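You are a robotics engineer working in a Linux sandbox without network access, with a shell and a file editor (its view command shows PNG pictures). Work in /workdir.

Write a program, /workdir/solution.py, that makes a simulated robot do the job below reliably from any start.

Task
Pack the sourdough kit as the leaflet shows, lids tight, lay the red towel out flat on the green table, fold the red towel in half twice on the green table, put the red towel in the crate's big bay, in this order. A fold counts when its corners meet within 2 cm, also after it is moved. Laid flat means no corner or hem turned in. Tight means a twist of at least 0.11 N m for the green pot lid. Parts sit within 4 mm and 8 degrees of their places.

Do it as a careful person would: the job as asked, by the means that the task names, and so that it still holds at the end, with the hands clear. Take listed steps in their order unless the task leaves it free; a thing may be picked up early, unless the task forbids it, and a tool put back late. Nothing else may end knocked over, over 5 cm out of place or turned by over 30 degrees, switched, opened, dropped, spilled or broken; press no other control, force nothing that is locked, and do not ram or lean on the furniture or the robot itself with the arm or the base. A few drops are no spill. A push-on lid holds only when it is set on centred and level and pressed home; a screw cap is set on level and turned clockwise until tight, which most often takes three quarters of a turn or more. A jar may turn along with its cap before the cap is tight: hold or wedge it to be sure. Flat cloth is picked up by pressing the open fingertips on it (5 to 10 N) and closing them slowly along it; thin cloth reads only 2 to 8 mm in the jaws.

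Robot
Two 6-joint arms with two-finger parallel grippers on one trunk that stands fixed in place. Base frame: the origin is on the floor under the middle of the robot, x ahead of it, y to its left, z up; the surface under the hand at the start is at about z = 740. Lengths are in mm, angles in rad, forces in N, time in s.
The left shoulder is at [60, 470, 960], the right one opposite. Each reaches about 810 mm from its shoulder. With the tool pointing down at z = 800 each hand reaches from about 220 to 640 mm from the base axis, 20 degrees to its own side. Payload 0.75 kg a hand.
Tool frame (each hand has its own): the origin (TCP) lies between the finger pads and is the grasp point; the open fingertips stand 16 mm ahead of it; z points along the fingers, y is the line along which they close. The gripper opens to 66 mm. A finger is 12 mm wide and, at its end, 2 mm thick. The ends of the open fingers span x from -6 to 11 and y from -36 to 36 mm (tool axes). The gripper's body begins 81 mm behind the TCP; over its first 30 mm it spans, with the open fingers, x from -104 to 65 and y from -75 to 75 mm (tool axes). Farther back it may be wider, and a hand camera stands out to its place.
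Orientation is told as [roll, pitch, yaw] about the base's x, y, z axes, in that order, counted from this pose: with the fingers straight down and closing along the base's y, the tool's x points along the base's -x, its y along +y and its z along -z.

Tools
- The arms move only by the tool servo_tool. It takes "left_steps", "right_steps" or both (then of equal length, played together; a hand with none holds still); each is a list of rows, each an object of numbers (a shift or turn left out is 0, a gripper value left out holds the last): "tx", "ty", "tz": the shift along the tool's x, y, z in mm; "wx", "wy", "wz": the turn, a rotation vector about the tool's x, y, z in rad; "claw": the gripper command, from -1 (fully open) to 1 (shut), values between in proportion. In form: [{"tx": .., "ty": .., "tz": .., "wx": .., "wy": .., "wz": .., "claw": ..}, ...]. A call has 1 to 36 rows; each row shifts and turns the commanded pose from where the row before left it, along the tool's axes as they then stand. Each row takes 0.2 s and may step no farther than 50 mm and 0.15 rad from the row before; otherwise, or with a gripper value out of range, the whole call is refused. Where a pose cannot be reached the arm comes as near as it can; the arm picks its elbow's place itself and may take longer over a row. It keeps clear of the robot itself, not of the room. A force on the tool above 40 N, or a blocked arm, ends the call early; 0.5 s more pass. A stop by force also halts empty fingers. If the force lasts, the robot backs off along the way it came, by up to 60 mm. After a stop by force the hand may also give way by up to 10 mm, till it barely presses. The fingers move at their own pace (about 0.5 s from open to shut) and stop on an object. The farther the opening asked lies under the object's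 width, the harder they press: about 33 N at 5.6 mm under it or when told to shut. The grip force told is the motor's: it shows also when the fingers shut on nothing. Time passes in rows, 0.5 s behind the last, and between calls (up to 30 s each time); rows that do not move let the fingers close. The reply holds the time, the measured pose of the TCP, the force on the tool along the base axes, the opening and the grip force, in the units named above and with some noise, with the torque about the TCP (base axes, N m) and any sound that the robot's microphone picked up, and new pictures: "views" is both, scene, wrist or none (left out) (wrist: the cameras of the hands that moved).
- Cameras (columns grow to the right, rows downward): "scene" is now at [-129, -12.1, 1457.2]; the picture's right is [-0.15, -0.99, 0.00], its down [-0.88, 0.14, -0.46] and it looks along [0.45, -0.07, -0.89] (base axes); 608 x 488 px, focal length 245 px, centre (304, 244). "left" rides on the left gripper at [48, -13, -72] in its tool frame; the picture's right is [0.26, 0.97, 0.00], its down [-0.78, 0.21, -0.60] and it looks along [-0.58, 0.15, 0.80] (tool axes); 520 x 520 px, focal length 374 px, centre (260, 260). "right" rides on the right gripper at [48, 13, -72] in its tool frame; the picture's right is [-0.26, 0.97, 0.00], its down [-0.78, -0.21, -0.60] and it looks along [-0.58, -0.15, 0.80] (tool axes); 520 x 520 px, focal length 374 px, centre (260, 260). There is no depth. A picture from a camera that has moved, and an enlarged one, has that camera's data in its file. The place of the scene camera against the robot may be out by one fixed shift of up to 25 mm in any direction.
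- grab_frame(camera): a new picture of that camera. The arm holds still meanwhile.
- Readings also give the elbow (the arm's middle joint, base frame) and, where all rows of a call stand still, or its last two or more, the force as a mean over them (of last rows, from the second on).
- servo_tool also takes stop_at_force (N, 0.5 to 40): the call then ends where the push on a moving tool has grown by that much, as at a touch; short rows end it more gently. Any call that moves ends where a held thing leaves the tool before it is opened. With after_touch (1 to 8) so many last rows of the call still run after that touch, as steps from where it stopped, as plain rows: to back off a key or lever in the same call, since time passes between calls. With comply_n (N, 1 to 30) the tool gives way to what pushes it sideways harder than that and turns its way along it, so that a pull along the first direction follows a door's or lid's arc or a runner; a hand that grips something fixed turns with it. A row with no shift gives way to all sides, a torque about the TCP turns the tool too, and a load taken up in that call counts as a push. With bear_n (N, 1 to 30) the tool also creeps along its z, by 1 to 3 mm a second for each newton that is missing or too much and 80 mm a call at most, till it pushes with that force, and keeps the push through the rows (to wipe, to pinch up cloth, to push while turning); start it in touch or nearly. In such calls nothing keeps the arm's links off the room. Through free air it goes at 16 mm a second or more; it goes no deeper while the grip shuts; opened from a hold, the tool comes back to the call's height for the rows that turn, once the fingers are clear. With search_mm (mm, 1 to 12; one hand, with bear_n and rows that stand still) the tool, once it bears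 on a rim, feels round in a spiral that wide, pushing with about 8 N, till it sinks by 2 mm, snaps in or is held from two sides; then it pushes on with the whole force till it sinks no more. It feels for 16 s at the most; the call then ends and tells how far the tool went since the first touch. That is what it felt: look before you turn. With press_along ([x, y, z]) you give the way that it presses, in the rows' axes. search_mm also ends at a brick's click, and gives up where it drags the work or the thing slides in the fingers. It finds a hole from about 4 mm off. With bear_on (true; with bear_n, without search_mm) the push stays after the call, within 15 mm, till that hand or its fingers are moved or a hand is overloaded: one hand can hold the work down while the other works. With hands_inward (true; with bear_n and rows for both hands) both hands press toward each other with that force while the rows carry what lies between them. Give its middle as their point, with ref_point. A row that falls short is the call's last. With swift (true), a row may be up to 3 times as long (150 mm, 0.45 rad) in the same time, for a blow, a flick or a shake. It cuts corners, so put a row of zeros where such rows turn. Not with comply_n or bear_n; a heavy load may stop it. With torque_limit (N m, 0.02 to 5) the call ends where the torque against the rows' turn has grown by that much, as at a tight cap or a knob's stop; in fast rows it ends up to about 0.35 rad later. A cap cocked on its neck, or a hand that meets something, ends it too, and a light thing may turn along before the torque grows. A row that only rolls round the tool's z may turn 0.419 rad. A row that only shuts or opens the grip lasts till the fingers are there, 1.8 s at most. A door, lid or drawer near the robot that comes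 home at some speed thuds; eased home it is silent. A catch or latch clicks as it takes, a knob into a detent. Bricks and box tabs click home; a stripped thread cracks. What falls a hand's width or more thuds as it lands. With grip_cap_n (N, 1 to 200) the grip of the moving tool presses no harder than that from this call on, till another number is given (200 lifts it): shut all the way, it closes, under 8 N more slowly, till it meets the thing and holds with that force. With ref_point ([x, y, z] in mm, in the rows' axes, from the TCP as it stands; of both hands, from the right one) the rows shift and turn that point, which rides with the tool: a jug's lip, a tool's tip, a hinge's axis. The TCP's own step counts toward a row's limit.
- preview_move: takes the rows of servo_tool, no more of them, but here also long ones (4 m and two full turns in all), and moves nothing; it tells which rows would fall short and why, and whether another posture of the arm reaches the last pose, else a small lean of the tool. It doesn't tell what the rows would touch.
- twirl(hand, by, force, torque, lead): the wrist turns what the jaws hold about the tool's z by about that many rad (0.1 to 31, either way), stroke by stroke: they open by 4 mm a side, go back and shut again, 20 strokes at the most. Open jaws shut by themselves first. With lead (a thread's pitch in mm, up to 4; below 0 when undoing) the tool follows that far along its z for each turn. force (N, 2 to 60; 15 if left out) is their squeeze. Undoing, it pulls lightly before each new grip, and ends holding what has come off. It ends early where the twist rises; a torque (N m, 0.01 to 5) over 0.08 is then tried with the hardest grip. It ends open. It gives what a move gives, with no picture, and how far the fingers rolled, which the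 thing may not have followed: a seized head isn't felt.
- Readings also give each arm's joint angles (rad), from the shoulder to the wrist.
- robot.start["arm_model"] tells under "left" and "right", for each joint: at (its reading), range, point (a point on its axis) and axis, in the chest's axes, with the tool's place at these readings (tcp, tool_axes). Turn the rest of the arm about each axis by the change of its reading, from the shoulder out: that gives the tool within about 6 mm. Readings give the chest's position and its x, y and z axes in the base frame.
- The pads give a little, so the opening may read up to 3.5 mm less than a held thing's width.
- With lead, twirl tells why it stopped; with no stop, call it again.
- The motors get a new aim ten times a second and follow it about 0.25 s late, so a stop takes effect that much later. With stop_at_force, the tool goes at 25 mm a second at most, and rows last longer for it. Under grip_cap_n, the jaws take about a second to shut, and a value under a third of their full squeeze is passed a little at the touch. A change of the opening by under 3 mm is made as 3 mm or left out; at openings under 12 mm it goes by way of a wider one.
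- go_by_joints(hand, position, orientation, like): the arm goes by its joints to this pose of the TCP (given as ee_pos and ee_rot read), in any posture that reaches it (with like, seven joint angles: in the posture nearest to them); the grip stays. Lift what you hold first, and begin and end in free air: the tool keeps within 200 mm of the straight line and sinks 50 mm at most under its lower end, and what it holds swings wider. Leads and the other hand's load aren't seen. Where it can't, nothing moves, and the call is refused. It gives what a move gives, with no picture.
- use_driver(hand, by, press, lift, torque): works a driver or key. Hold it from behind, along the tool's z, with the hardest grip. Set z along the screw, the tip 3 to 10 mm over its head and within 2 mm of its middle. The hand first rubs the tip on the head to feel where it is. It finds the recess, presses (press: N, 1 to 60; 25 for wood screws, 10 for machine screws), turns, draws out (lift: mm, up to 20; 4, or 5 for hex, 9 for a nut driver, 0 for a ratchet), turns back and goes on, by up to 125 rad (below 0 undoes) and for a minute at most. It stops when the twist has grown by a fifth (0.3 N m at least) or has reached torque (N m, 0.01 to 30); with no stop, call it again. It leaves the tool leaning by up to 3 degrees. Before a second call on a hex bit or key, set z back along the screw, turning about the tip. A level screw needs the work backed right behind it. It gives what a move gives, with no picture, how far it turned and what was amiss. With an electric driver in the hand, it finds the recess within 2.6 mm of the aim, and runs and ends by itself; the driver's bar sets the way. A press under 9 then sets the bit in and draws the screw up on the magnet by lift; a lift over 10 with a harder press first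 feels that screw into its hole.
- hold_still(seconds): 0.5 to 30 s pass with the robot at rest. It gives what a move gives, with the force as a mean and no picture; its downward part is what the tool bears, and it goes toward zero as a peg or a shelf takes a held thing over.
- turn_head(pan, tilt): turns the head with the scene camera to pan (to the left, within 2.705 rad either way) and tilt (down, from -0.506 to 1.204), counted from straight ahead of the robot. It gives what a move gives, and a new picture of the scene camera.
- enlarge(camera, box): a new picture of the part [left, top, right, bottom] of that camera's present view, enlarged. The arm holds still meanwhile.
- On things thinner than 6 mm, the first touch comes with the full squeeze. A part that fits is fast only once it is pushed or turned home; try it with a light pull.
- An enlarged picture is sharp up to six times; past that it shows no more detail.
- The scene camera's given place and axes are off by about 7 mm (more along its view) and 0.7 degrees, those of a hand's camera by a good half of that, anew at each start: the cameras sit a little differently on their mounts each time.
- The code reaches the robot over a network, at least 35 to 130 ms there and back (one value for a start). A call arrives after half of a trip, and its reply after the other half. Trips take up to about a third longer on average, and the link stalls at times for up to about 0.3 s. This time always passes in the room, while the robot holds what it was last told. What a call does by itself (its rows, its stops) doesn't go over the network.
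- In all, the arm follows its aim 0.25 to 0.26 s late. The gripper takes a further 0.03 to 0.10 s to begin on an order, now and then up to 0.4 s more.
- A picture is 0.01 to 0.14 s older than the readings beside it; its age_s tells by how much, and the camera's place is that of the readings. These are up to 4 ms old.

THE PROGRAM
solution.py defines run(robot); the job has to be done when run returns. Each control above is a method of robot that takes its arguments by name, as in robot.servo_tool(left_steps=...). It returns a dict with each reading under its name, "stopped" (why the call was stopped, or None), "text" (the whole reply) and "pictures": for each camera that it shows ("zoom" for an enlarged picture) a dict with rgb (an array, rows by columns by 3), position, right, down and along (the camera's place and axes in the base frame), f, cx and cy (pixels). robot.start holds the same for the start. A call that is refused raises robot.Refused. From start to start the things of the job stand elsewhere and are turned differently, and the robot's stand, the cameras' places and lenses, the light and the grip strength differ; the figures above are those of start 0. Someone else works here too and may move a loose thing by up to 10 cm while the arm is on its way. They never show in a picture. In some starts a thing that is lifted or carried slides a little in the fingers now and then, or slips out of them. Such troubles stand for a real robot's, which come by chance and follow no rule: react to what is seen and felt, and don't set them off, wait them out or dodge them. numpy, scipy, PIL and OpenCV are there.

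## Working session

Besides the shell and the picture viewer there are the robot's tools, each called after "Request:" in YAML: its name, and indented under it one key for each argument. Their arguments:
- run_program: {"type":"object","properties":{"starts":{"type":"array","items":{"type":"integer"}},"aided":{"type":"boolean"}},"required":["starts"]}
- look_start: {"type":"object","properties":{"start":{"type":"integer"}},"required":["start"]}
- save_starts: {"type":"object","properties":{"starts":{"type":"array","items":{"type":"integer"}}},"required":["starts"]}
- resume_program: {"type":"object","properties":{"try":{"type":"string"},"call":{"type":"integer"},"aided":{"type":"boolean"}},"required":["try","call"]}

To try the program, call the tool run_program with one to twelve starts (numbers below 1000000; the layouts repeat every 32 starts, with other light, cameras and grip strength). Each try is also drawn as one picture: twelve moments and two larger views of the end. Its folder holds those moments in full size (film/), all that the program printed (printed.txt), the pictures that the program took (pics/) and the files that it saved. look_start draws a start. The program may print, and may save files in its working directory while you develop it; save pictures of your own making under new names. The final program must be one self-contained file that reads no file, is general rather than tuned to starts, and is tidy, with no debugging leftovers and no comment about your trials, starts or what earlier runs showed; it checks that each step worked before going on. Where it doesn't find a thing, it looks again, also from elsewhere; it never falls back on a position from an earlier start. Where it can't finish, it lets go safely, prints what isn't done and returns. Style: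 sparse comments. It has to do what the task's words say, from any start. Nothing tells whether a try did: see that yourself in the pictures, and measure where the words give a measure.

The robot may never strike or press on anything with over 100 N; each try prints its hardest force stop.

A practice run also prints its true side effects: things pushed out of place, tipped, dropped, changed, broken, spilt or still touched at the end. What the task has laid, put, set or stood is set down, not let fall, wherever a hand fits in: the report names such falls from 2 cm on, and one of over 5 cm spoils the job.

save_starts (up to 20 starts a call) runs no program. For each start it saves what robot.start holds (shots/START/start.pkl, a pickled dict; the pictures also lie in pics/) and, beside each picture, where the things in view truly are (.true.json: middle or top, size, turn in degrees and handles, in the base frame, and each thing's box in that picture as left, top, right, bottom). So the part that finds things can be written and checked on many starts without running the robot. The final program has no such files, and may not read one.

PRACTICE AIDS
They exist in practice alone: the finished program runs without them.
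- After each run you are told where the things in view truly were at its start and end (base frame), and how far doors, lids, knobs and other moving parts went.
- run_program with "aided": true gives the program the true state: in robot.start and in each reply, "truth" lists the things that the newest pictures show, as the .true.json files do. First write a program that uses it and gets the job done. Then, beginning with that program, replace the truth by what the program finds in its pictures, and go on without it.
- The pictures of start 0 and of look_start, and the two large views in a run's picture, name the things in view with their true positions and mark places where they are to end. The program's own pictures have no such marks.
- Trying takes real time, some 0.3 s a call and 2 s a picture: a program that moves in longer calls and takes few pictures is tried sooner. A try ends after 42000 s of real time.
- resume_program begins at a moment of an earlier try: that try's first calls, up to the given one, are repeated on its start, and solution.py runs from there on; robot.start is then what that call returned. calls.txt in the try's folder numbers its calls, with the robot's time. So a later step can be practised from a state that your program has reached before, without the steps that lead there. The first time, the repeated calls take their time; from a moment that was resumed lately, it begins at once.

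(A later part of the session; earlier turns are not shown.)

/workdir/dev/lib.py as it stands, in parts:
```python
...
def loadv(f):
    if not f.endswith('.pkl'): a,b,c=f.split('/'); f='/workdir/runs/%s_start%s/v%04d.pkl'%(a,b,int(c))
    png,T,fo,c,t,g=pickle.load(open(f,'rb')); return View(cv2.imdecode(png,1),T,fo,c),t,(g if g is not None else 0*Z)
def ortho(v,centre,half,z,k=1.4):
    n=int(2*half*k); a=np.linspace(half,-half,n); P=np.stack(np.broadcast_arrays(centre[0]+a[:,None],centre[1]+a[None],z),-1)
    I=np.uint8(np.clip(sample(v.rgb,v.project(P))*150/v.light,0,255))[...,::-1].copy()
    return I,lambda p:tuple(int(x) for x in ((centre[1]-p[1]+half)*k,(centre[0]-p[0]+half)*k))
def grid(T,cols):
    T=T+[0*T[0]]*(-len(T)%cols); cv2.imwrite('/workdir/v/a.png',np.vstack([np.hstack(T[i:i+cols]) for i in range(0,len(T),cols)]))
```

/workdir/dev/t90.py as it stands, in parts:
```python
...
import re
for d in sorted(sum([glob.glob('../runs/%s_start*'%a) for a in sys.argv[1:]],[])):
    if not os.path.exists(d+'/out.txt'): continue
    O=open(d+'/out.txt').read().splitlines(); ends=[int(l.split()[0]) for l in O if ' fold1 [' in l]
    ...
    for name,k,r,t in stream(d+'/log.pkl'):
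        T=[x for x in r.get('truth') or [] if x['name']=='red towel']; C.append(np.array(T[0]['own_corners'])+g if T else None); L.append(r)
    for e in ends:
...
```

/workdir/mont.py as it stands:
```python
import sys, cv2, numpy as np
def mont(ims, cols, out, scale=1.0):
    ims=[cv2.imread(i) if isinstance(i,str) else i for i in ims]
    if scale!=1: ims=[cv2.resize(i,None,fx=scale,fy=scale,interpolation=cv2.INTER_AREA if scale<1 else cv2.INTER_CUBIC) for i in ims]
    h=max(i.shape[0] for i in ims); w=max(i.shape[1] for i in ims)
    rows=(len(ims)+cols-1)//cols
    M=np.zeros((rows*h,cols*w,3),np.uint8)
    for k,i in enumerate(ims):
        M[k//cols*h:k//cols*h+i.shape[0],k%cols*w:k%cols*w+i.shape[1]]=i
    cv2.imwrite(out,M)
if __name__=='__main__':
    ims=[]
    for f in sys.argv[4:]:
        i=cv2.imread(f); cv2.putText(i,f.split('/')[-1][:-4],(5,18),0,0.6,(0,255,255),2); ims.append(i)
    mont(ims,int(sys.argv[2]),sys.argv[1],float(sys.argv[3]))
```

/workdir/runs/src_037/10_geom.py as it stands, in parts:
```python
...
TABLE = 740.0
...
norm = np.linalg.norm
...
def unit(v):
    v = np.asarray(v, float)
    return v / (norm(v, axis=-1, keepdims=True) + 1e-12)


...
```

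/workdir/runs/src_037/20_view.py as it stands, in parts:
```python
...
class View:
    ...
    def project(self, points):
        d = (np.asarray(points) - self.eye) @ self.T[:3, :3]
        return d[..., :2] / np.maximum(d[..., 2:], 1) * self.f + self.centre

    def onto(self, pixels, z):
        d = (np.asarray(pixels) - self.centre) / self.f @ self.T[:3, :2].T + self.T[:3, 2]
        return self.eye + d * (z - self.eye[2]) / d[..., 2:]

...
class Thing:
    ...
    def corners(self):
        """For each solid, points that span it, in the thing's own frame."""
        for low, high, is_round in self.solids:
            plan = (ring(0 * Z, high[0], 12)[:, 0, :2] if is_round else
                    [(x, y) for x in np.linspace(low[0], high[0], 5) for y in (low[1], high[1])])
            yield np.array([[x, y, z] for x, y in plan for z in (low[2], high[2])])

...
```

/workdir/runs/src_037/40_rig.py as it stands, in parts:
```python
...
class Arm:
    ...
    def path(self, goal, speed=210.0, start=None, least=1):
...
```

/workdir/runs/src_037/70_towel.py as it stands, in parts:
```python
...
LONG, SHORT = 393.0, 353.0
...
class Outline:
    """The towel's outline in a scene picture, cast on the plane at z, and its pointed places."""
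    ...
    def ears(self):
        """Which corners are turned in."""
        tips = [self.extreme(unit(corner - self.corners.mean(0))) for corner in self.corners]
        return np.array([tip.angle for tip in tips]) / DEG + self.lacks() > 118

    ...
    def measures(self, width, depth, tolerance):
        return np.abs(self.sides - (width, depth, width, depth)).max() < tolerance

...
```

```bash
cd /workdir/dev; export OMP_NUM_THREADS=1; cat > t99.py <<'E'
# eared corners of towels that are otherwise in shape, at each decision
from lib import *
T=[]
for d in sorted(sum([glob.glob('../runs/%s_start*'%a) for a in sys.argv[1:]],[])):
    O=open(d+'/out.txt').read().splitlines(); last=None
    for l in O:
        if 'SPREAD' not in l: continue
        n=int(l.split()[0]); f=d+'/v%04d.pkl'%n
        if not os.path.exists(f): continue
        v,t,g=loadv(f); o=Outline(v)
        if not o.measures(LONG,SHORT,25) or not t: continue
        C=np.array(t['own_corners'])+g
        for k in np.flatnonzero(o.ears()):
            j=norm(C-o.corners[k],axis=1).argmin(); c=C[j]
            if norm(c-o.corners[k])>150: continue
            I,px=ortho(v,o.corners[k]+38*unit(o.corners.mean(0)-o.corners[k]),45,TABLE+2,1.4)
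            cv2.circle(I,px(v.onto(v.project(c),TABLE+2)),2,(255,255,0),-1)
            cv2.putText(I,'%s/%d'%(d[9:].replace('_start','/'),n),(1,10),0,.38,(255,255,255),1); cv2.putText(I,'c%d d%d z%d %s'%(j,norm((c-o.corners[k])[:2]),c[2]-TABLE,l.split()[-1]),(1,122),0,.38,(255,255,255),1); T.append(I)
print(len(T)); grid(T,12)
E
python3 t99.py 032 035 036 037 && echo ok
```

```text
24
ok
```

View /workdir/v/a.png

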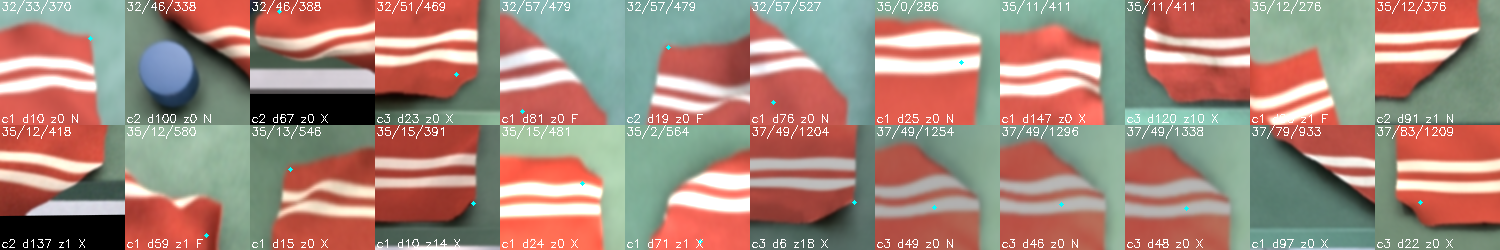

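```bash
cd /workdir && wc -l src/* && cat src/40_rig.py
```

```text
    95 src/10_geom.py
   400 src/20_view.py
    40 src/30_kin.py
   271 src/40_rig.py
   340 src/50_scene.py
    88 src/55_plan.py
   529 src/60_kit.py
   150 src/70_towel.py
   592 src/75_fold.py
    52 src/90_run.py
  2557 total
# ---------------------------------------------------------------- the robot

OPEN = 66.0
TIP = np.array([3.4, 0, 15.7])
PAD = np.array([2.6, 0, 11.7])
FIXED = spread(0, 0, 0, 0, 0, 0)
STIFFNESS = np.array([345, 345, 345, 200, 200, 200]) * 1000.0
ROW_KEYS = ('tx', 'ty', 'tz', 'wx', 'wy', 'wz')


class Arm:
    """One arm. Poses are true ones: the errors of its readings are learnt from its camera."""

    def __init__(self, rig, side):
        self.rig, self.side = rig, side
        self.shoulder = np.array(rig.reply['arm_model'][side]['point'][1]) + np.round(rig.reply['chest position'])
        self.sign = np.sign(self.shoulder[1])
        self.errors = np.zeros(18)  # joint zeros, twist of the base, twist of the tool
        self.doubt = np.diag(np.r_[(DEG * np.array([1, .3, .4, 2.5, 2, 2.5])) ** 2,
                                   np.diag(spread(15, 15, 2, .15, .15, .1)), np.diag(spread(.8, .7, .5, .25, .3, .1))])
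        self.mount = inverse(self.reading) @ camera_pose(rig.reply['pictures'][side])
        self.slack = np.zeros(6)
        self.command = pose(self.compensated(self.angles)[:3, 3], downward(0))
        self.bias = np.zeros(6)
        self.aim = self.load = self.hold = None

    @property
    def reading(self):
        R = Rotation.from_euler('xyz', self.rig.reply[self.side + '_ee_rot']).as_matrix()
        return pose(self.rig.reply[self.side + '_ee_pos'], R @ downward(0))

    @property
    def angles(self):
        return backward(self.shoulder, self.reading)

    @property
    def width(self):
        return self.rig.reply[self.side + '_grip_width']

    @property
    def tool(self):
        return self.true(self.angles, self.errors)

    @property
    def tip(self):
        return carry(self.tool, TIP)

    def frames(self, errors):
        return nudged(pose(self.shoulder), errors[6:12]), nudged(pose(), errors[12:])

    def true(self, q, errors):
        base, tool = self.frames(errors)
        return base @ forward(0 * Z, q + errors[:6])[0] @ tool

    def joints(self, T):
        base, tool = self.frames(self.errors)
        return backward(0 * Z, inverse(base) @ T @ inverse(tool)) - self.errors[:6]

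    def strain(self, T):
        """0 where the arm reaches the pose with ease, 1 at its limits."""
        w = wrist(T) - self.shoulder - self.errors[6:9]
        if norm(w) > REACH:
            return (norm(w) - REACH) / 40 + 1
        q = self.joints(T)
        return max(0, (norm(w) - REACH) / 40 + 1, (220 - norm(w[:2])) / 70, (0.55 - q[4]) / 0.33, (q[4] - 1.9) / 0.25,
                   (abs(q[5]) - 2.5) / 0.45, (abs(q[3]) - 2.4) / 0.5, (q[1] - 1.1) / 0.11)

    def radial(self, point):
        return bearing(point[:2] - self.shoulder[:2])

    def compensated(self, q):
        """The command under which the joints come to rest at q, given their sag and friction."""
        load = weight_moments(q)
        friction = np.array([4.0, 3.6 + 1.15 * abs(load[1]), 7.0, 2.2, 1.8, 5.0])
        return forward(self.shoulder, q + (friction * self.slack - 2.9 * load) / 1000)[0]

    def path(self, goal, speed=210.0, start=None, least=1):
        start = self.tool if start is None else start
        qa, qb = self.joints(start), self.joints(goal)
        a, b = start[:3, 3], goal[:3, 3]
        halfway = self.true((qa + qb) / 2, self.errors)
        turn = norm(gap(start, halfway)[3:]) + norm(gap(halfway, goal)[3:])
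        count = int(np.ceil(max(norm(b - a) / (0.2 * speed), turn / 0.11, np.abs(qb - qa).max() / 0.2, least)))
        strides = np.ones(count) if count < 2 else np.r_[0.5, np.ones(count - 1), 0.6, 0.2]
        return [pose(a + s * (b - a), self.true(qa + s * (qb - qa), self.errors)[:3, :3])
                for s in np.cumsum(strides) / strides.sum()]

    def row(self, command, swift=False):
        step = gap(pose(), inverse(self.command) @ command)
        step /= max(1, max(norm(step[:3]) / 49.5, norm(step[3:]) / 0.149) / (3 if swift else 1))
        self.command = self.command @ nudged(pose(), step)
        return dict(zip(ROW_KEYS, map(float, step)))

    def rows(self, path, swift=False):
        rows, last = [], self.angles
        for T in path:
            q = self.joints(T)
            self.slack = np.clip(self.slack + (q - last) / 0.004, -1, 1)
            rows.append(self.row(nudged(self.compensated(q), self.bias), swift))
            last = q
        return rows

    def resync(self):
        self.command, self.bias = self.reading, np.zeros(6)

    def go(self, *goals, **options):
        return self.rig.go(*[{self: goal} for goal in goals], **options)

    def miss(self, goal, point=TIP):
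        return carry(self.tool, point) - carry(goal, point)

    def nudge(self, by, point=TIP):
        """A small shift of a point of the tool. The wrist, whose joints stick least, makes most of it."""
        centre = wrist(self.command)
        lever = carry(self.command, point) - centre
        turn = 0.7 * np.cross(lever, by * (1, 1, 0)) / (lever @ lever)
        command = pose(centre + by - np.cross(turn, lever), spin(turn) @ self.command[:3, :3]) @ pose(LINKS[4])
        self.act([self.row(command)])

    def lower(self, goal, point=TIP, stride=3.0, push=6.0, gate=np.inf):
        """Sinks to the goal in short steered steps, or till the command is ahead by push; returns the height left.

        Above the height gate only friction holds it up, and just there it sinks slowly unless it is well centred."""
        lag, behind, miss = 0.0, 0.0, self.miss(goal, point)
        while miss[2] > 0.7 and lag <= push and behind < 24:
            slow = gate < miss[2] < gate + 6 and norm(miss[:2]) > 1.0
            down = 1.2 if slow else min(stride, miss[2] + 0.5)
            self.nudge(np.r_[-0.6 * np.clip(miss[:2], -4, 4), -down], point)
            height, miss = miss[2], self.miss(goal, point)
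            short = down - (height - miss[2])
            lag, behind = max(0.85 * lag + short, 0) * (miss[2] < gate), behind + short
            log('     lower', miss, '%.1f %.1f' % (lag, behind))  #DBG
        return miss[2]

    def pressing(self, force, start):
        """The command, past the pose start, under which the joints push straight down."""
        q = self.joints(start)
        return self.true(q - force * forward(0 * Z, q)[1][2] / STIFFNESS, self.errors)

    def press(self, force, start):
        return self.rig.follow({self: self.path(self.pressing(force, start), 80, self.aim)}, touching=True)

    def roll(self, angle, step=0.14, **options):
        """Turns the last joint alone."""
        count = int(np.ceil(abs(angle) / step))
        self.command = self.command @ pose(R=spin(angle * Z))
        return self.act([{'wz': float(angle / count)}] * count, **options)

    def grip(self, opening, steps=1, **options):
        claws = 1 - 2 * np.linspace(self.width, opening, steps + 1)[1:] / OPEN
        return self.act([{'claw': float(np.clip(claw, -1, 1))} for claw in claws], **options)

    def check_load(self):
        if self.load and self.width < max(self.load.girth(self.hold) - 12, 0.8):
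            part, self.load = self.load, None
            part.T = None
            raise Trouble(f'the {part.name} slipped out of the fingers')

    def act(self, rows, **options):
        reply = self.rig.call('servo_tool', **{self.side + '_steps': rows}, **options)
        if 'bear_n' in options or reply['stopped']:
            self.resync()
        return reply

    def picture(self):
        """What the hand's camera sees, placed in the tool frame."""
        shot = self.rig.call('grab_frame', camera=self.side)['pictures'][self.side]
        return View(shot['rgb'], self.mount, shot['f'], (shot['cx'], shot['cy']))

    def find_mount(self, views):
        """Places the camera by the outline of the open fingers, against the brightest of all the backgrounds."""
        view = View(np.max([view.rgb for view in views], 0), self.mount, views[0].f, views[0].centre + 0.5)
        fingers = Fingers(self.width)
        slide(view, fingers, [pose()], np.array(list(itertools.product(range(-12, 13), repeat=3))))
        view.T, fingers.T = inverse(fingers.T) @ view.T, pose()
        align(view, {fingers: FIXED}, (), spread(5, 4, 5, .3, .3, .3), (4, 3, 2, 2), self.mount, any_edge=True)
        log('  mount', self.side, '%.2f' % align(view, {fingers: FIXED}, reaches=(2,), any_edge=True)[0][fingers], tw(gap(self.mount, view.T)))  #DBG
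        self.mount = view.T

    def correct_roll(self, angle):
        """The fingers are rolled by that much more about the tool's x than was thought; the camera is not."""
        self.errors[15] += angle
        self.mount = pose(R=spin(-angle * X)) @ self.mount

    def camera_model(self):
        """The camera's pose, and how it changes with the errors."""
        q = self.angles
        T = self.true(q, self.errors) @ self.mount
        return T, np.array([gap(T, self.true(q, self.errors + 1e-5 * e) @ self.mount) for e in np.eye(18)]).T * 1e5


class Rig:
    """The robot: both arms and the scene camera."""

    def __init__(self, robot):
        self.robot, self.reply = robot, robot.start
        self.left, self.right = Arm(self, 'left'), Arm(self, 'right')
        self.arms = self.left, self.right
        self.head, self.sounds = None, ''

    def call(self, name, **arguments):
        try:
            reply = getattr(self.robot, name)(**arguments)
        except self.robot.Refused as refusal:
            for arm in self.arms:
                arm.resync()
            raise Trouble(f'a call was refused: {refusal}') from None
        record(name, arguments, reply)  #DBG
        self.sounds += str(reply.get('heard', ''))
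        if 'left_ee_pos' in reply:
            self.reply = reply
        return reply

    def play(self, rows, **options):
        """Plays the arms' rows together; tells whether they ran to their end."""
        reply = self.call('servo_tool', **{arm.side + '_steps': rows[arm] for arm in rows}, **options)
        if reply['stopped'] or any('out of reach' in key for key in reply):
            for arm in rows:
                arm.resync()
            return False
        return True

    def follow(self, paths, rest=0, touching=False, **options):
        count = max(map(len, paths.values())) + rest
        for arm, path in paths.items():
            arm.aim = path[-1]
        rows = {arm: arm.rows(path + path[-1:] * (count - len(path)), 'swift' in options) for arm, path in paths.items()}
        if not all(self.play({arm: rows[arm][at:at + 36] for arm in paths}, **options) for at in range(0, count, 36)):
            return False
        if not touching:
            for arm in paths:
                arm.bias = gap(arm.compensated(arm.angles), arm.command)
        return True

    def go(self, *legs, speed=210.0, **options):
        """Moves the arms in step through the legs, each of which gives a pose for every arm that moves."""
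        paths = {arm: [arm.tool] for arm in legs[0]}
        for leg in legs:
            count = max(len(arm.path(goal, speed, paths[arm][-1])) for arm, goal in leg.items())
            for arm, goal in leg.items():
                paths[arm] += arm.path(goal, speed, paths[arm][-1], max(count - 2, 1))
        return self.follow({arm: path[1:] for arm, path in paths.items()}, **options)

    def park(self, arms=None):
        paths = {}
        for arm in arms or self.arms:
            goal = pose([290, arm.sign * 620, 1000], downward(0))
            if norm(gap(arm.tool, goal)[:3]) > 40:
                raised = shifted(arm.tool, max(900 - arm.tool[2, 3], 0) * Z)
                paths[arm] = arm.path(raised) + arm.path(goal, start=raised)
        if paths:
            self.follow(paths)

    def face(self, pan, tilt):
        self.call('turn_head', pan=pan, tilt=tilt)
        self.call('hold_still', seconds=0.5)
        shot = self.call('grab_frame', camera='scene')['pictures']['scene']
        self.head = View(shot['rgb'], camera_pose(shot), shot['f'], (shot['cx'], shot['cy']))

    def overview(self, points, f):
        """An enlarged scene picture of focal length f, tiled so as to cover the points."""
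        size = self.head.size
        pixels = np.clip(self.head.project(points), 0, size)
        tile = size * self.head.f / f
        counts = np.minimum(np.ceil(np.ptp(pixels, axis=0) / tile - 0.02), size // tile).astype(int)
        corner = np.clip((pixels.min(0) + pixels.max(0) - counts * tile) / 2, 0, size - counts * tile)
        shots = [[self.call('enlarge', camera='scene', box=np.r_[corner + tile * (i, j), corner + tile * (i + 1, j + 1)]
                            .tolist())['pictures']['zoom'] for i in range(counts[0])] for j in range(counts[1])]
        shot = shots[0][0]
        return View(np.vstack([np.hstack([shot['rgb'] for shot in row]) for row in shots]),
                    self.head.T, shot['f'], (shot['cx'], shot['cy']))
```

```bash
cd /workdir && cat src/70_towel.py
```

```text
# ---------------------------------------------------------------- seeing the towel

LONG, SHORT = 393.0, 353.0
STRIPES = 34.0  # their distance from the long hems
NEAR, FAR = 1, -1
Tip = collections.namedtuple('Tip', 'point out angle hem')


def quadrangle(points):
    """The near right, far right, far left and near left corner, from a line fitted to each side."""
    box = np.c_[cv2.boxPoints(cv2.minAreaRect(np.float32(points[:, :2]))), points[:4, 2]]
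    box = box[np.argsort([bearing(corner - box.mean(0)) for corner in box])]
    lines = []
    for a, b in zip(np.roll(box, 1, 0), box):
        along, inward = unit(b - a), np.cross(Z, unit(b - a))
        s, depth = (points - a) @ along, (points - a) @ inward
        near = (np.abs(s / norm(b - a) - 0.5) < 0.38) & (depth < 0.4 * depth.max())
        slope, offset = stats.siegelslopes(depth[near], s[near]) if near.sum() > 20 else (0, 0)
        normal = inward - slope * along
        lines.append(np.r_[normal[:2], -offset - normal @ a])
    meets = np.cross(lines, np.roll(lines, -1, 0))
    return np.c_[meets[:, :2] / meets[:, 2:], box[:, 2]]


class Outline:
    """The towel's outline in a scene picture, cast on the plane at z, and its pointed places."""

    def __init__(self, view, z=TABLE + 2):
        self.red = red = morph(view.tint('red') > 0.5, cv2.MORPH_OPEN, 1)
        pale = (view.tint('table') < 0.3) & (view.rgb[..., 1] > 0.9 * np.median(view.rgb[..., 1]))
        self.view, self.stripes = view, np.float32(pale & ~red & morph(red, cv2.MORPH_CLOSE, 14))
        patches = blobs(morph(red | (self.stripes > 0), cv2.MORPH_CLOSE, 4), 3000)
        if not patches:
            raise Trouble('the towel is not in view')
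        pixels = max(cv2.findContours(np.uint8(patches[0]), cv2.RETR_EXTERNAL, cv2.CHAIN_APPROX_NONE)[0], key=len)
        points = ndimage.gaussian_filter1d(view.onto(pixels[:, 0], z), 1.5, axis=0, mode='wrap')
        run = np.r_[0, np.cumsum(norm(np.diff(points, axis=0), axis=1))]
        self.points = np.stack([np.interp(np.arange(0, run[-1], 2.0), run, column) for column in points.T], 1)
        self.area = cv2.contourArea(np.float32(self.points[:, :2])) / (LONG * SHORT)
        self.corners = quadrangle(self.points)
        self.sides = norm(self.corners - np.roll(self.corners, 1, 0), axis=1)  # near, right, far, left
        before, after = (unit(np.roll(self.points, 18 * way, 0) - np.roll(self.points, 3 * way, 0)) for way in (1, -1))
        angles = np.arctan2(np.cross(after, before)[:, 2], (before * after).sum(1)) % (2 * np.pi)
        bulge = self.points - ndimage.gaussian_filter1d(self.points, 8, axis=0, mode='wrap')
        height = norm(bulge, axis=1) * (angles < 140 * DEG)
        peaks = (height > 2) & (height == ndimage.maximum_filter1d(height, 25, mode='wrap'))
        self.tips = [self.tip(k, -unit(before[k] + after[k]), angles[k]) for k in np.flatnonzero(peaks)]
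        show_outline(view, self)  #DBG

    def tip(self, k, out, angle):
        """The stripes run beside the long hem, so they end in the other edge of a true corner."""
        inside = np.roll(self.points, -k, 0) - 9 * out
        before, after = (sample(self.stripes, self.view.project(inside[way * np.arange(4, 23)])).mean() for way in (-1, 1))
        is_corner = abs(before - after) > 0.15 and 60 * DEG < angle < 125 * DEG
        hem = spin(np.sign(before - after) * 135 * DEG * Z) @ out if is_corner else None
        return Tip(self.points[k] + 1.5 * out, out, angle, hem)

    def extreme(self, way):
        """The tip that sticks out farthest that way."""
        point = self.points[(self.points @ way).argmax()]
        close = self.points[norm(self.points - point, axis=1) < 45]
        return min([tip for tip in self.tips if norm(tip.point - point) < 25]
                   + [Tip(point, unit(point - close.mean(0)), np.pi, None)], key=lambda tip: tip.angle)

    def trailing(self, arm):
        return self.extreme(unit([-1, 0.45 * arm.sign, 0]))

    def hem_end(self, hold):
        """The corner at the other end of the long hem that is held at that point, if its stripes show that it lies on top."""
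        start, contour = self.view.onto(self.view.project(hold), self.points[0, 2]), np.float32(self.points[:, :2])
        for patch in blobs(morph(self.stripes, cv2.MORPH_CLOSE, 7), 1500):
            points = self.view.onto(np.argwhere(patch)[:, ::-1], start[2])
            far = norm(points - start, axis=1)
            end = points[far > far.max() - 5].mean(0)
            hem = unit(points[far > far.max() - 100].mean(0) - end)
            spans = far.min() < min(130, far.max() - 170) and 250 < norm(end - hold) < 380
            if spans and hem @ unit(start - end) > 0.75 and end[0] < hold[0] - 90:
                side = min(np.cross(hem, (Z, -Z)), key=lambda side: cv2.pointPolygonTest(contour, (end + 70 * hem + 50 * side)[:2], True))
                corner = Tip(end + STRIPES * side - 2 * hem, unit(side - hem), np.pi / 2, hem)
                return corner if cv2.pointPolygonTest(contour, corner.point[:2], True) > -12 else corner._replace(point=end + 12 * side)

    def ends(self, edge):
        """The left and the right tip of the near or the far edge."""
        return [self.extreme(unit([-edge, side, 0])) for side in (1, -1)]

    def middles(self):
        """The places on the near, right, far and left side that lie halfway between the very tips of the corners."""
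        before, after = (unit(self.corners - np.roll(self.corners, way, 0)) for way in (1, -1))
        tips = np.array([self.points[far > far.max() - 3].mean(0) for far in unit(before + after) @ self.points.T])
        halfway = (tips + np.roll(tips, 1, 0)) / 2
        edge = self.points[cKDTree(self.points).query(halfway, 21)[1]].mean(1)
        return edge + ((halfway - edge) * before).sum(1, keepdims=True) * before

    def has_moved(self, view):
        return (morph(view.tint('red') > 0.5, cv2.MORPH_OPEN, 2) & ~morph(self.red, cv2.MORPH_DILATE, 6)).sum() > 800

    def stripe_depths(self, left, right):
        """How far the stripes lie behind the edge between the two points, at places along it; 0 where none show."""
        edge = self.points[cKDTree(self.points).query(np.linspace(left, right, 16)[1:-1])[1]]
        depths = np.arange(0, 80, 2.0)
        marks = sample(self.stripes, self.view.project(edge[:, None] + depths[:, None] * np.cross(unit(left - right), Z)))
        return (marks.sum(1) > 3) * (marks @ depths) / (marks.sum(1) + 1e-6)

    def hem(self, edge):
        """The length of that edge, and the depths of the stripes behind it."""
        left, right = (tip.point for tip in self.ends(edge)[::edge])
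        return norm(left - right), self.stripe_depths(left, right)

    def lies_open(self):
        """Whether it is spread with a long hem toward the robot, turned in or not."""
        left, right = (tip.point for tip in self.ends(NEAR))
        length, depths = self.hem(NEAR)
        return self.area > 0.55 and length > max(0.7 * LONG, 2.4 * abs(left[0] - right[0])) and (depths > 0).mean() > 0.7

    def is_whole(self, edge):
        """Whether that edge is a long hem in its full length."""
        length, depths = self.hem(edge)
        off = np.abs(depths - STRIPES)
        return abs(length - LONG) < 18 and (off < 9).mean() > 0.75 and (off[depths > 0] < 15).all()

    def lacks(self):
        """How far the cloth stays short of each corner."""
        return cKDTree(self.points).query(self.corners)[0]

    def ears(self):
        """Which corners are turned in."""
        tips = [self.extreme(unit(corner - self.corners.mean(0))) for corner in self.corners]
        return np.array([tip.angle for tip in tips]) / DEG + self.lacks() > 118

    def flaw(self):
        """How far it strays from a four-sided shape."""
        sides = np.vstack([np.linspace(a, b, 30) for a, b in zip(np.roll(self.corners, 1, 0), self.corners)])
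        return cKDTree(self.points).query(sides)[0].max()

    def measures(self, width, depth, tolerance):
        return np.abs(self.sides - (width, depth, width, depth)).max() < tolerance

    def is_halved(self):
        """Layers that lie askew make the open side longer than the crease."""
        return (self.measures(LONG, SHORT / 2 - 3, 10) and self.flaw() < 16 and not self.ears()[1:3].any()
                and self.is_whole(FAR))

    def is_quartered(self, play):
        """Halves that lie askew make it wider than the doubled towel."""
        width, length = sorted(cv2.minAreaRect(np.float32(self.points[:, :2]))[1])
        return width < SHORT / 2 + play and length < LONG / 2 + 10 + play and self.flaw() < 19 and self.area > 0.233

    def is_flat(self):
        return (self.measures(LONG, SHORT + 3, 15) and self.flaw() < 15 and not self.ears().any()
                and self.is_whole(NEAR) and self.is_whole(FAR))
```

```bash
cd /workdir && sed -n 1,300p src/75_fold.py
```

```text
# ---------------------------------------------------------------- handling the towel

GAPE = 50.0
ONE_LAYER, TWO_LAYERS = 0.8, 2.75  # the least widths of pinches
Grasp = collections.namedtuple('Grasp', 'point way play')  # the fingers close along way, give or take play degrees


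def tip_grasp(tip):
    """A pinch with the outer fingertip just inside the tip; at a true corner it closes across the long hem."""
    if tip.hem is None:
        return Grasp(tip.point - (GAPE / 2 + 10) * tip.out, -tip.out, 40 if tip.angle < 75 * DEG else 90)
    side = -np.sqrt(2) * tip.out - tip.hem
    way = unit(side + 0.18 * tip.hem)
    return Grasp(tip.point + 14 * tip.hem + 6 * side + GAPE / 2 * way, way, 20)


def limb(arm, T):
    """Points of the hand and the forearm."""
    q = arm.joints(T)
    elbow = arm.shoulder + spin(q[0] * Z) @ spin(q[1] * Y) @ UPPER
    core = np.vstack([np.linspace(carry(T, -110 * Z), wrist(T), 4), np.linspace(wrist(T), elbow, 10)])
    return np.vstack([carry(T, hand_points(GAPE))] + [core + 35 * way for way in (X, Y, Z, -X, -Y, -Z)])


class Hands:
    """Pinches, carries and lets go of cloth."""

    def __init__(self, rig, scene):
        self.rig, self.scene = rig, scene
        self.holding = []  # the latest last

    def span(self):
        return norm(self.holding[0].tip - self.holding[-1].tip)

    def move(self, *legs, speed=210.0, rest=0):
        arrived = self.rig.go(*legs, speed=speed, rest=rest, touching=len(legs[0]) > 1)
        log('  moved', arrived, [(arm.side, arm.miss(T), arm.width, int(180 - tilt(T) / DEG), self.rig.reply[arm.side + '_ft_force']) for arm, T in legs[-1].items()])  #DBG
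        if not arrived:
            self.jaws(self.holding, [0])
        if any(arm.width < ONE_LAYER for arm in self.holding):
            raise Trouble('the towel slipped out of the fingers')
        if not arrived:
            self.rig.go(legs[-1], speed=speed / 2)

    def jaws(self, arms, widths, shifts=None):
        """Takes the fingers through the widths, briskly if the hands shift meanwhile; tells whether they got to the end."""
        rows = {arm: [{'claw': float(1 - 2 * width / OPEN)} for width in widths] for arm in arms}
        for arm, shift in (shifts or {}).items():
            path = [shifted(arm.aim, (k + 1) / len(widths) * shift) for k in range(len(widths))]
            for row, step in zip(rows[arm], arm.rows(path)):
                row.update(step)
        return self.rig.play(rows)

    def bear(self, poses, force):
        self.rig.follow({arm: arm.path(shifted(T, 8 * Z), 90) + arm.path(arm.pressing(force, T), 70, shifted(T, 8 * Z))
                         for arm, T in poses.items()}, touching=True)

    def approach(self, poses, gape):
        if any(arm.strain(T) > 1.1 for arm, T in poses.items()):
            raise Trouble('the towel cannot be reached')
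        self.jaws(poses, [gape])
        Relief(self.scene, 'towel').travel({arm: shifted(T, 40 * Z) for arm, T in poses.items()}, 0)

    def level(self):
        """Touches the table with each fingertip, to learn at which roll both bear alike."""
        relief, poses, heights = Relief(self.scene), {}, []
        for arm in self.rig.arms:
            spots = [pose([x, arm.sign * y, TABLE], downward(-arm.sign * 60 * DEG)) @ pose(-TIP)
                     for x in range(350, 540, 30) for y in range(120, 440, 30) if abs(arm.sign * y - self.scene.table.foot[1]) < 540]
            poses[arm] = min(spots, key=lambda T: relief.cost(arm, shifted(T, Z), hand_points(OPEN)))
        self.jaws(poses, [OPEN])
        relief.travel({arm: shifted(T, 20 * Z) for arm, T in poses.items()}, 0)
        for side in (1, -1):
            tip = TIP + side * (OPEN / 2 + 2) * Y
            self.bear({arm: T @ pose(tip, spin(side * 3 * DEG * X)) @ pose(-tip) for arm, T in poses.items()}, 9)
            heights.append([carry(arm.tool, tip)[2] for arm in poses])
        for arm, roll in zip(poses, np.subtract(*heights) / (OPEN + 4)):
            log('level', arm.side, '%.2f' % (roll / DEG), heights, arm.tip)  #DBG
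            arm.correct_roll(roll * (abs(roll) < 1.5 * DEG))
        self.withdraw(poses, 130)

    def gather(self, poses, ways, gape, force):
        """The outer fingertips gather the cloth along the ways, or with no way both do, slowly."""
        shut = {arm: shifted(T, gape / 2 * ways[arm]) for arm, T in poses.items()}
        for _ in range(3):
            shifts = {arm: gape / 2 * ways[arm] for arm in poses if ways[arm].any()}
            self.bear({arm: shifted(T, -shifts.get(arm, 0)) for arm, T in shut.items()}, force)
            if self.jaws(poses, np.linspace(gape, 0, 2 + int(gape / (5 if shifts else 9)))[1:], shifts):
                break
            gape = max(arm.width for arm in poses)
        else:
            self.jaws(poses, [0])
        for arm, T in shut.items(): log('pinch', arm.side, carry(T, TIP), 'lean %.0f' % (180 - tilt(T) / DEG), arm.miss(T), arm.width, gape, force)  #DBG
        return shut

    def pinch(self, poses, ways, gape, doubled=False):
        """Tells whether all hands caught cloth. To catch both layers of doubled cloth takes a firmer push."""
        thin = poses
        for again, force in enumerate((20, 23, 26) if doubled else (9,)):
            if again:
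                self.bear(thin, 12)
                self.jaws(thin, np.linspace(12, gape, 4))
            shut = self.gather(thin, ways, gape, force)
            self.rig.go({arm: shifted(T, 12 * Z) for arm, T in shut.items()}, speed=50)
            log('  raised', [(arm.side, arm.width) for arm in poses])  #DBG
            thin = {arm: T for arm, T in poses.items() if arm.width < (TWO_LAYERS + 0.2 if doubled else ONE_LAYER)}
            if not thin:
                break
        self.holding += poses
        return not thin

    def smooth_out(self, poses, ways, gape, pull=0):
        """Opens the fingers while they bear down, the outer ones against the ways, which spreads the pleats again.

        Before that they draw the cloth between the hands taut by pull."""
        self.bear(poses, 6)
        if pull:
            self.rig.follow({arm: arm.path(arm.pressing(6, shifted(T, -pull * ways[arm])), 40, arm.aim)
                             for arm, T in poses.items()}, touching=True)
            log('  pulled', pull, [(arm.side, arm.miss(T)) for arm, T in poses.items()])  #DBG
        self.jaws(poses, np.linspace(12, gape, 6), {arm: -(gape / 2 + 4) * way for arm, way in ways.items()})
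        log('  smoothed', [(arm.side, arm.miss(T), arm.width) for arm, T in poses.items()])  #DBG
        self.withdraw(poses)

    def slip_off(self, way, by=18):
        """The leading fingers open a little, and the others tip the pleat over that way."""
        self.jaws(self.holding, (12, 16, 16), {arm: 5 * way for arm in self.holding})
        self.rig.go({arm: shifted(arm.tool, 9 * Z) for arm in self.holding})
        self.jaws(self.holding, (20, 25, 30), {arm: (by + 7) * way for arm in self.holding})
        self.jaws(self.holding, (30, 30, GAPE), {arm: 40 * Z for arm in self.holding})
        self.withdraw(self.holding)

    def let_go(self, arms):
        """Lowers what these hands hold, and opens them there."""
        relief, goals = Relief(self.scene, 'towel'), {}
        for arm in set(arms) & set(self.holding):
            room = -relief.depths(carry(arm.tool, hand_points(GAPE)))[2]
            if room > 30:
                goals[arm] = reaching(arm, arm.tip - (room - 15) * Z, arm.tool[:3, :3])
        if goals:
            self.rig.go(goals)
        self.jaws(arms, [GAPE])
        self.withdraw(arms)

    def withdraw(self, arms, rise=20):
        self.holding = [arm for arm in self.holding if arm not in arms]
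        raised = {arm: shifted(arm.tool, rise * Z) for arm in arms}
        self.rig.go(raised, {arm: T @ pose(-40 * Z) for arm, T in raised.items()}, speed=130)
        self.rig.park(arms)


class Drape:
    """The towel as both hands hold it on a line, with cloth that long hanging from them.

    The line is given by its middle and by the bearing across it, away from the robot."""

    def __init__(self, hands, length, edge=0, gape=GAPE, doubled=False):
        self.hands, self.arms, self.gape, self.doubled = hands, hands.rig.arms, gape, doubled
        self.length, self.drop, self.edge = length, length + 12, edge
        self.middle = self.angle = self.span = None
        self.flung = False

    def poses(self, middle, angle, wider=0):
        along = heading(angle + np.pi / 2)
        return {arm: self.hand(arm, middle + arm.sign * (self.span / 2 + wider) * along, angle) for arm in self.arms}

    def hand(self, arm, point, angle):
        """Close together the hands lean apart, the nearer one more. On the table the fingertips stay level."""
        lean = np.interp(self.span, (170, 290), (1, 0)) * (25 + 9 * arm.sign * np.sin(angle))
        yaw = angle - arm.sign * np.pi / 2
        R = spin(5 * DEG * self.edge * heading(angle - np.pi / 2)) @ downward(yaw, lean * DEG)
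        if point[2] < TABLE + 4:
            return reaching(arm, point, R, 0, yaw + np.pi * (np.cos(yaw - arm.radial(point)) < 0), 0.88)
        spare = (30 if self.flung and point[2] > TABLE + 80 else 10) * heading(arm.radial(point))
        return shifted(reaching(arm, point + spare, R, 0, angle if self.flung else None, 0.8), -spare)

    def ways(self):
        return {arm: self.edge * heading(self.angle) for arm in self.arms}

    def approach(self, left, right):
        self.middle, self.span = np.r_[(left + right)[:2] / 2, TABLE + 2], max(norm(left - right), 130)
        self.angle = bearing(np.cross(left - right, Z))
        if any(arm.strain(T) > 1.1 for arm, T in self.poses(self.middle, self.angle).items()):
            raise Trouble('the towel cannot be reached')
        self.hands.approach(self.poses(self.middle + 30 * Z, self.angle, 30 * (self.span < 250)), self.gape)

    def pick_up(self):
        poses, ways = self.poses(self.middle, self.angle), self.ways()
        self.hands.move({arm: shifted(T, 35 * Z) for arm, T in poses.items()}, speed=120)
        held = self.hands.pinch(poses, ways, self.gape, self.doubled)
        left, right = (carry(poses[arm], TIP) + self.gape / 2 * ways[arm] for arm in self.arms)
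        self.middle, self.span = (left + right) / 2 + 12 * Z, norm(left - right)
        if held:
            self.span *= 1.022
            self.sweep(self.middle, self.angle, *[(0.3 * z * self.edge, z) for z in (70, self.drop + 40)])
        else:
            self.smooth_out()
        return held

    def sweep(self, origin, angle, *offsets, speed=150, rest=0):
        """Takes the line through places given by how far they lie behind and above the origin."""
        legs = []
        for behind, above in offsets:
            middle = origin + behind * heading(angle) + above * Z
            count = int(max(norm(middle - self.middle) / (0.2 * speed), abs(angle - self.angle) / 0.09)) + 2
            legs += list(map(self.poses, np.linspace(self.middle, middle, count), np.linspace(self.angle, angle, count)))[1:]
            self.middle, self.angle = middle, angle
        self.hands.move(*legs, speed=240, rest=rest)

    def comb(self):
        """Draws the hanging cloth over the edge of the plate, so that all its hems curl away from the robot."""
        drop, back = self.drop, 10 * np.sqrt(self.drop - 25)
        snap(self.hands.rig, 'lifted')  #DBG
        self.sweep(np.array([PLATE[0], 0, PLATE[1]]), 0, (50, drop - 55), (-back, drop - 50), (20 - back, drop + 15), (90, drop + 15))

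    def lay(self, end, angle, lead, edge=NEAR):
        """Lays the cloth down toward the end, where that edge is to be.

        It lands too far off by lead and is drawn up low over the ground, which makes all its layers taut."""
        drop = self.drop
        landing = [(drop - 22, drop + 55), (drop, drop + 40), (drop, drop + 7), (drop - 55, drop - 25),
                   (.45 * drop - 5, .63 * drop), (.18 * drop - 5, .33 * drop), (10, 24), (-2, 8), (-lead, 7)]
        landing = np.add(landing, (lead, 0)) * (edge, 1)
        self.sweep(end, angle, landing[0])
        self.sweep(end, angle, *landing[1:3], speed=100, rest=2)
        snap(self.hands.rig, 'hung')  #DBG
        self.sweep(end, angle, *landing[3:], speed=120)
        snap(self.hands.rig, 'laid')  #DBG

    def fling(self, end):
        """Swings the cloth away and draws it briskly down to the end, so that all its layers land trailing."""
        swing = np.array([(50, 1.08), (155, 1.08), (260, 1.04), (142, .7), (42, .28), (15, .19)]) * (1, self.drop)
        self.flung = True
        self.sweep(end, 0, swing[0] + (0, 25), swing[0], rest=3)
        snap(self.hands.rig, 'hung')  #DBG
        middles = [end + (behind, 0, above) for behind, above in swing[1:]]
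        legs = [self.poses(middle, 0) for middle in middles]
        self.hands.rig.follow({arm: [leg[arm] for leg in legs] for arm in self.arms}, touching=True, swift=True)
        log('  flung', self.hands.rig.reply['time_s'], [(arm.miss(T), arm.width) for arm, T in legs[-1].items()])  #DBG
        self.middle = middles[-1]
        self.sweep(end, 0, (4, 12), (-6, 7), speed=80)
        snap(self.hands.rig, 'laid')  #DBG

    def smooth_out(self):
        self.span -= 4
        self.hands.smooth_out(self.poses(np.r_[self.middle[:2], TABLE + 2], self.angle), self.ways(), self.gape)


class Sheet(Drape):
    """The open towel, held by the corners of its near or its far edge. Far out the hands lean off the leaflet."""

    turned_over = False

    def hand(self, arm, point, angle):
        yaw = angle + arm.sign * self.edge * (135 if self.turned_over else 45) * DEG
        toward = yaw if self.edge == FAR and not self.turned_over else None
        return reaching(arm, point, downward(yaw), np.interp(point[0], (430, 520), (0, 22)), toward)

    def ways(self):
        return {arm: self.edge * heading(self.angle - arm.sign * self.edge * 45 * DEG) for arm in self.arms}

    def stretch(self):
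        """Moves the hands apart till the hem holds them back."""
        while self.span < min(self.hands.span() + 8, LONG - 60):
            self.span += 12
            self.sweep(self.middle, self.angle, (0, 0))
        log('stretched', self.span, self.hands.span())  #DBG
        self.span = self.hands.span() + 2


class Folder:
    """Works in a lane of the table to the left of the crate; its origin is the middle of the flat towel's near hem."""

    def __init__(self, rig, scene):
        self.rig, self.scene, self.hands = rig, scene, Hands(rig, scene)
        self.folded = False  # its own corners then lie at the far left

    @property
    def origin(self):
        crate = carry(self.scene.crate.T, CRATE_CORNERS)[:, 1].max()
        return np.array([max(self.scene.table.foot[0] - 340, 268), np.clip(crate + 245, 30, 120), TABLE])

    def picture(self):
        lane = self.origin + [[-25, -400, 0], [-25, 400, 0], [480, 0, 0]]
        return self.rig.overview(np.vstack([lane, GRID[self.scene.towel > 0]]), 1040)

    def look(self, height=2):
        return Outline(self.picture(), TABLE + height)

    def pinching(self, arm, grasp, relief):
        """The cost and the tool pose of the best way to make that pinch."""
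        others = [cKDTree(limb(other, other.tool)) for other in self.hands.holding if other is not arm]
        options = []
        for half, off in itertools.product((-90, 90), range(-grasp.play, grasp.play + 1, 10)):
            yaw = bearing(grasp.way) + (half + off) * DEG
            for least in (0, 14, 28):
                T = reaching(arm, grasp.point, downward(yaw), least, yaw)
                cost = relief.cost(arm, shifted(T, 6 * Z), hand_points(GAPE), 35) / 3 + abs(off) + (180 - tilt(T) / DEG) / 2
                cramped = any(arm.strain(shifted(T, side * OPEN / 2 * T[:3, 1] - 12 * Z)) > 0.95 for side in (1, -1))
                astride = relief.depths(carry(T, np.linspace(TIP - OPEN / 2 * Y, TIP + OPEN / 2 * Y, 12)))[2] > 10
```

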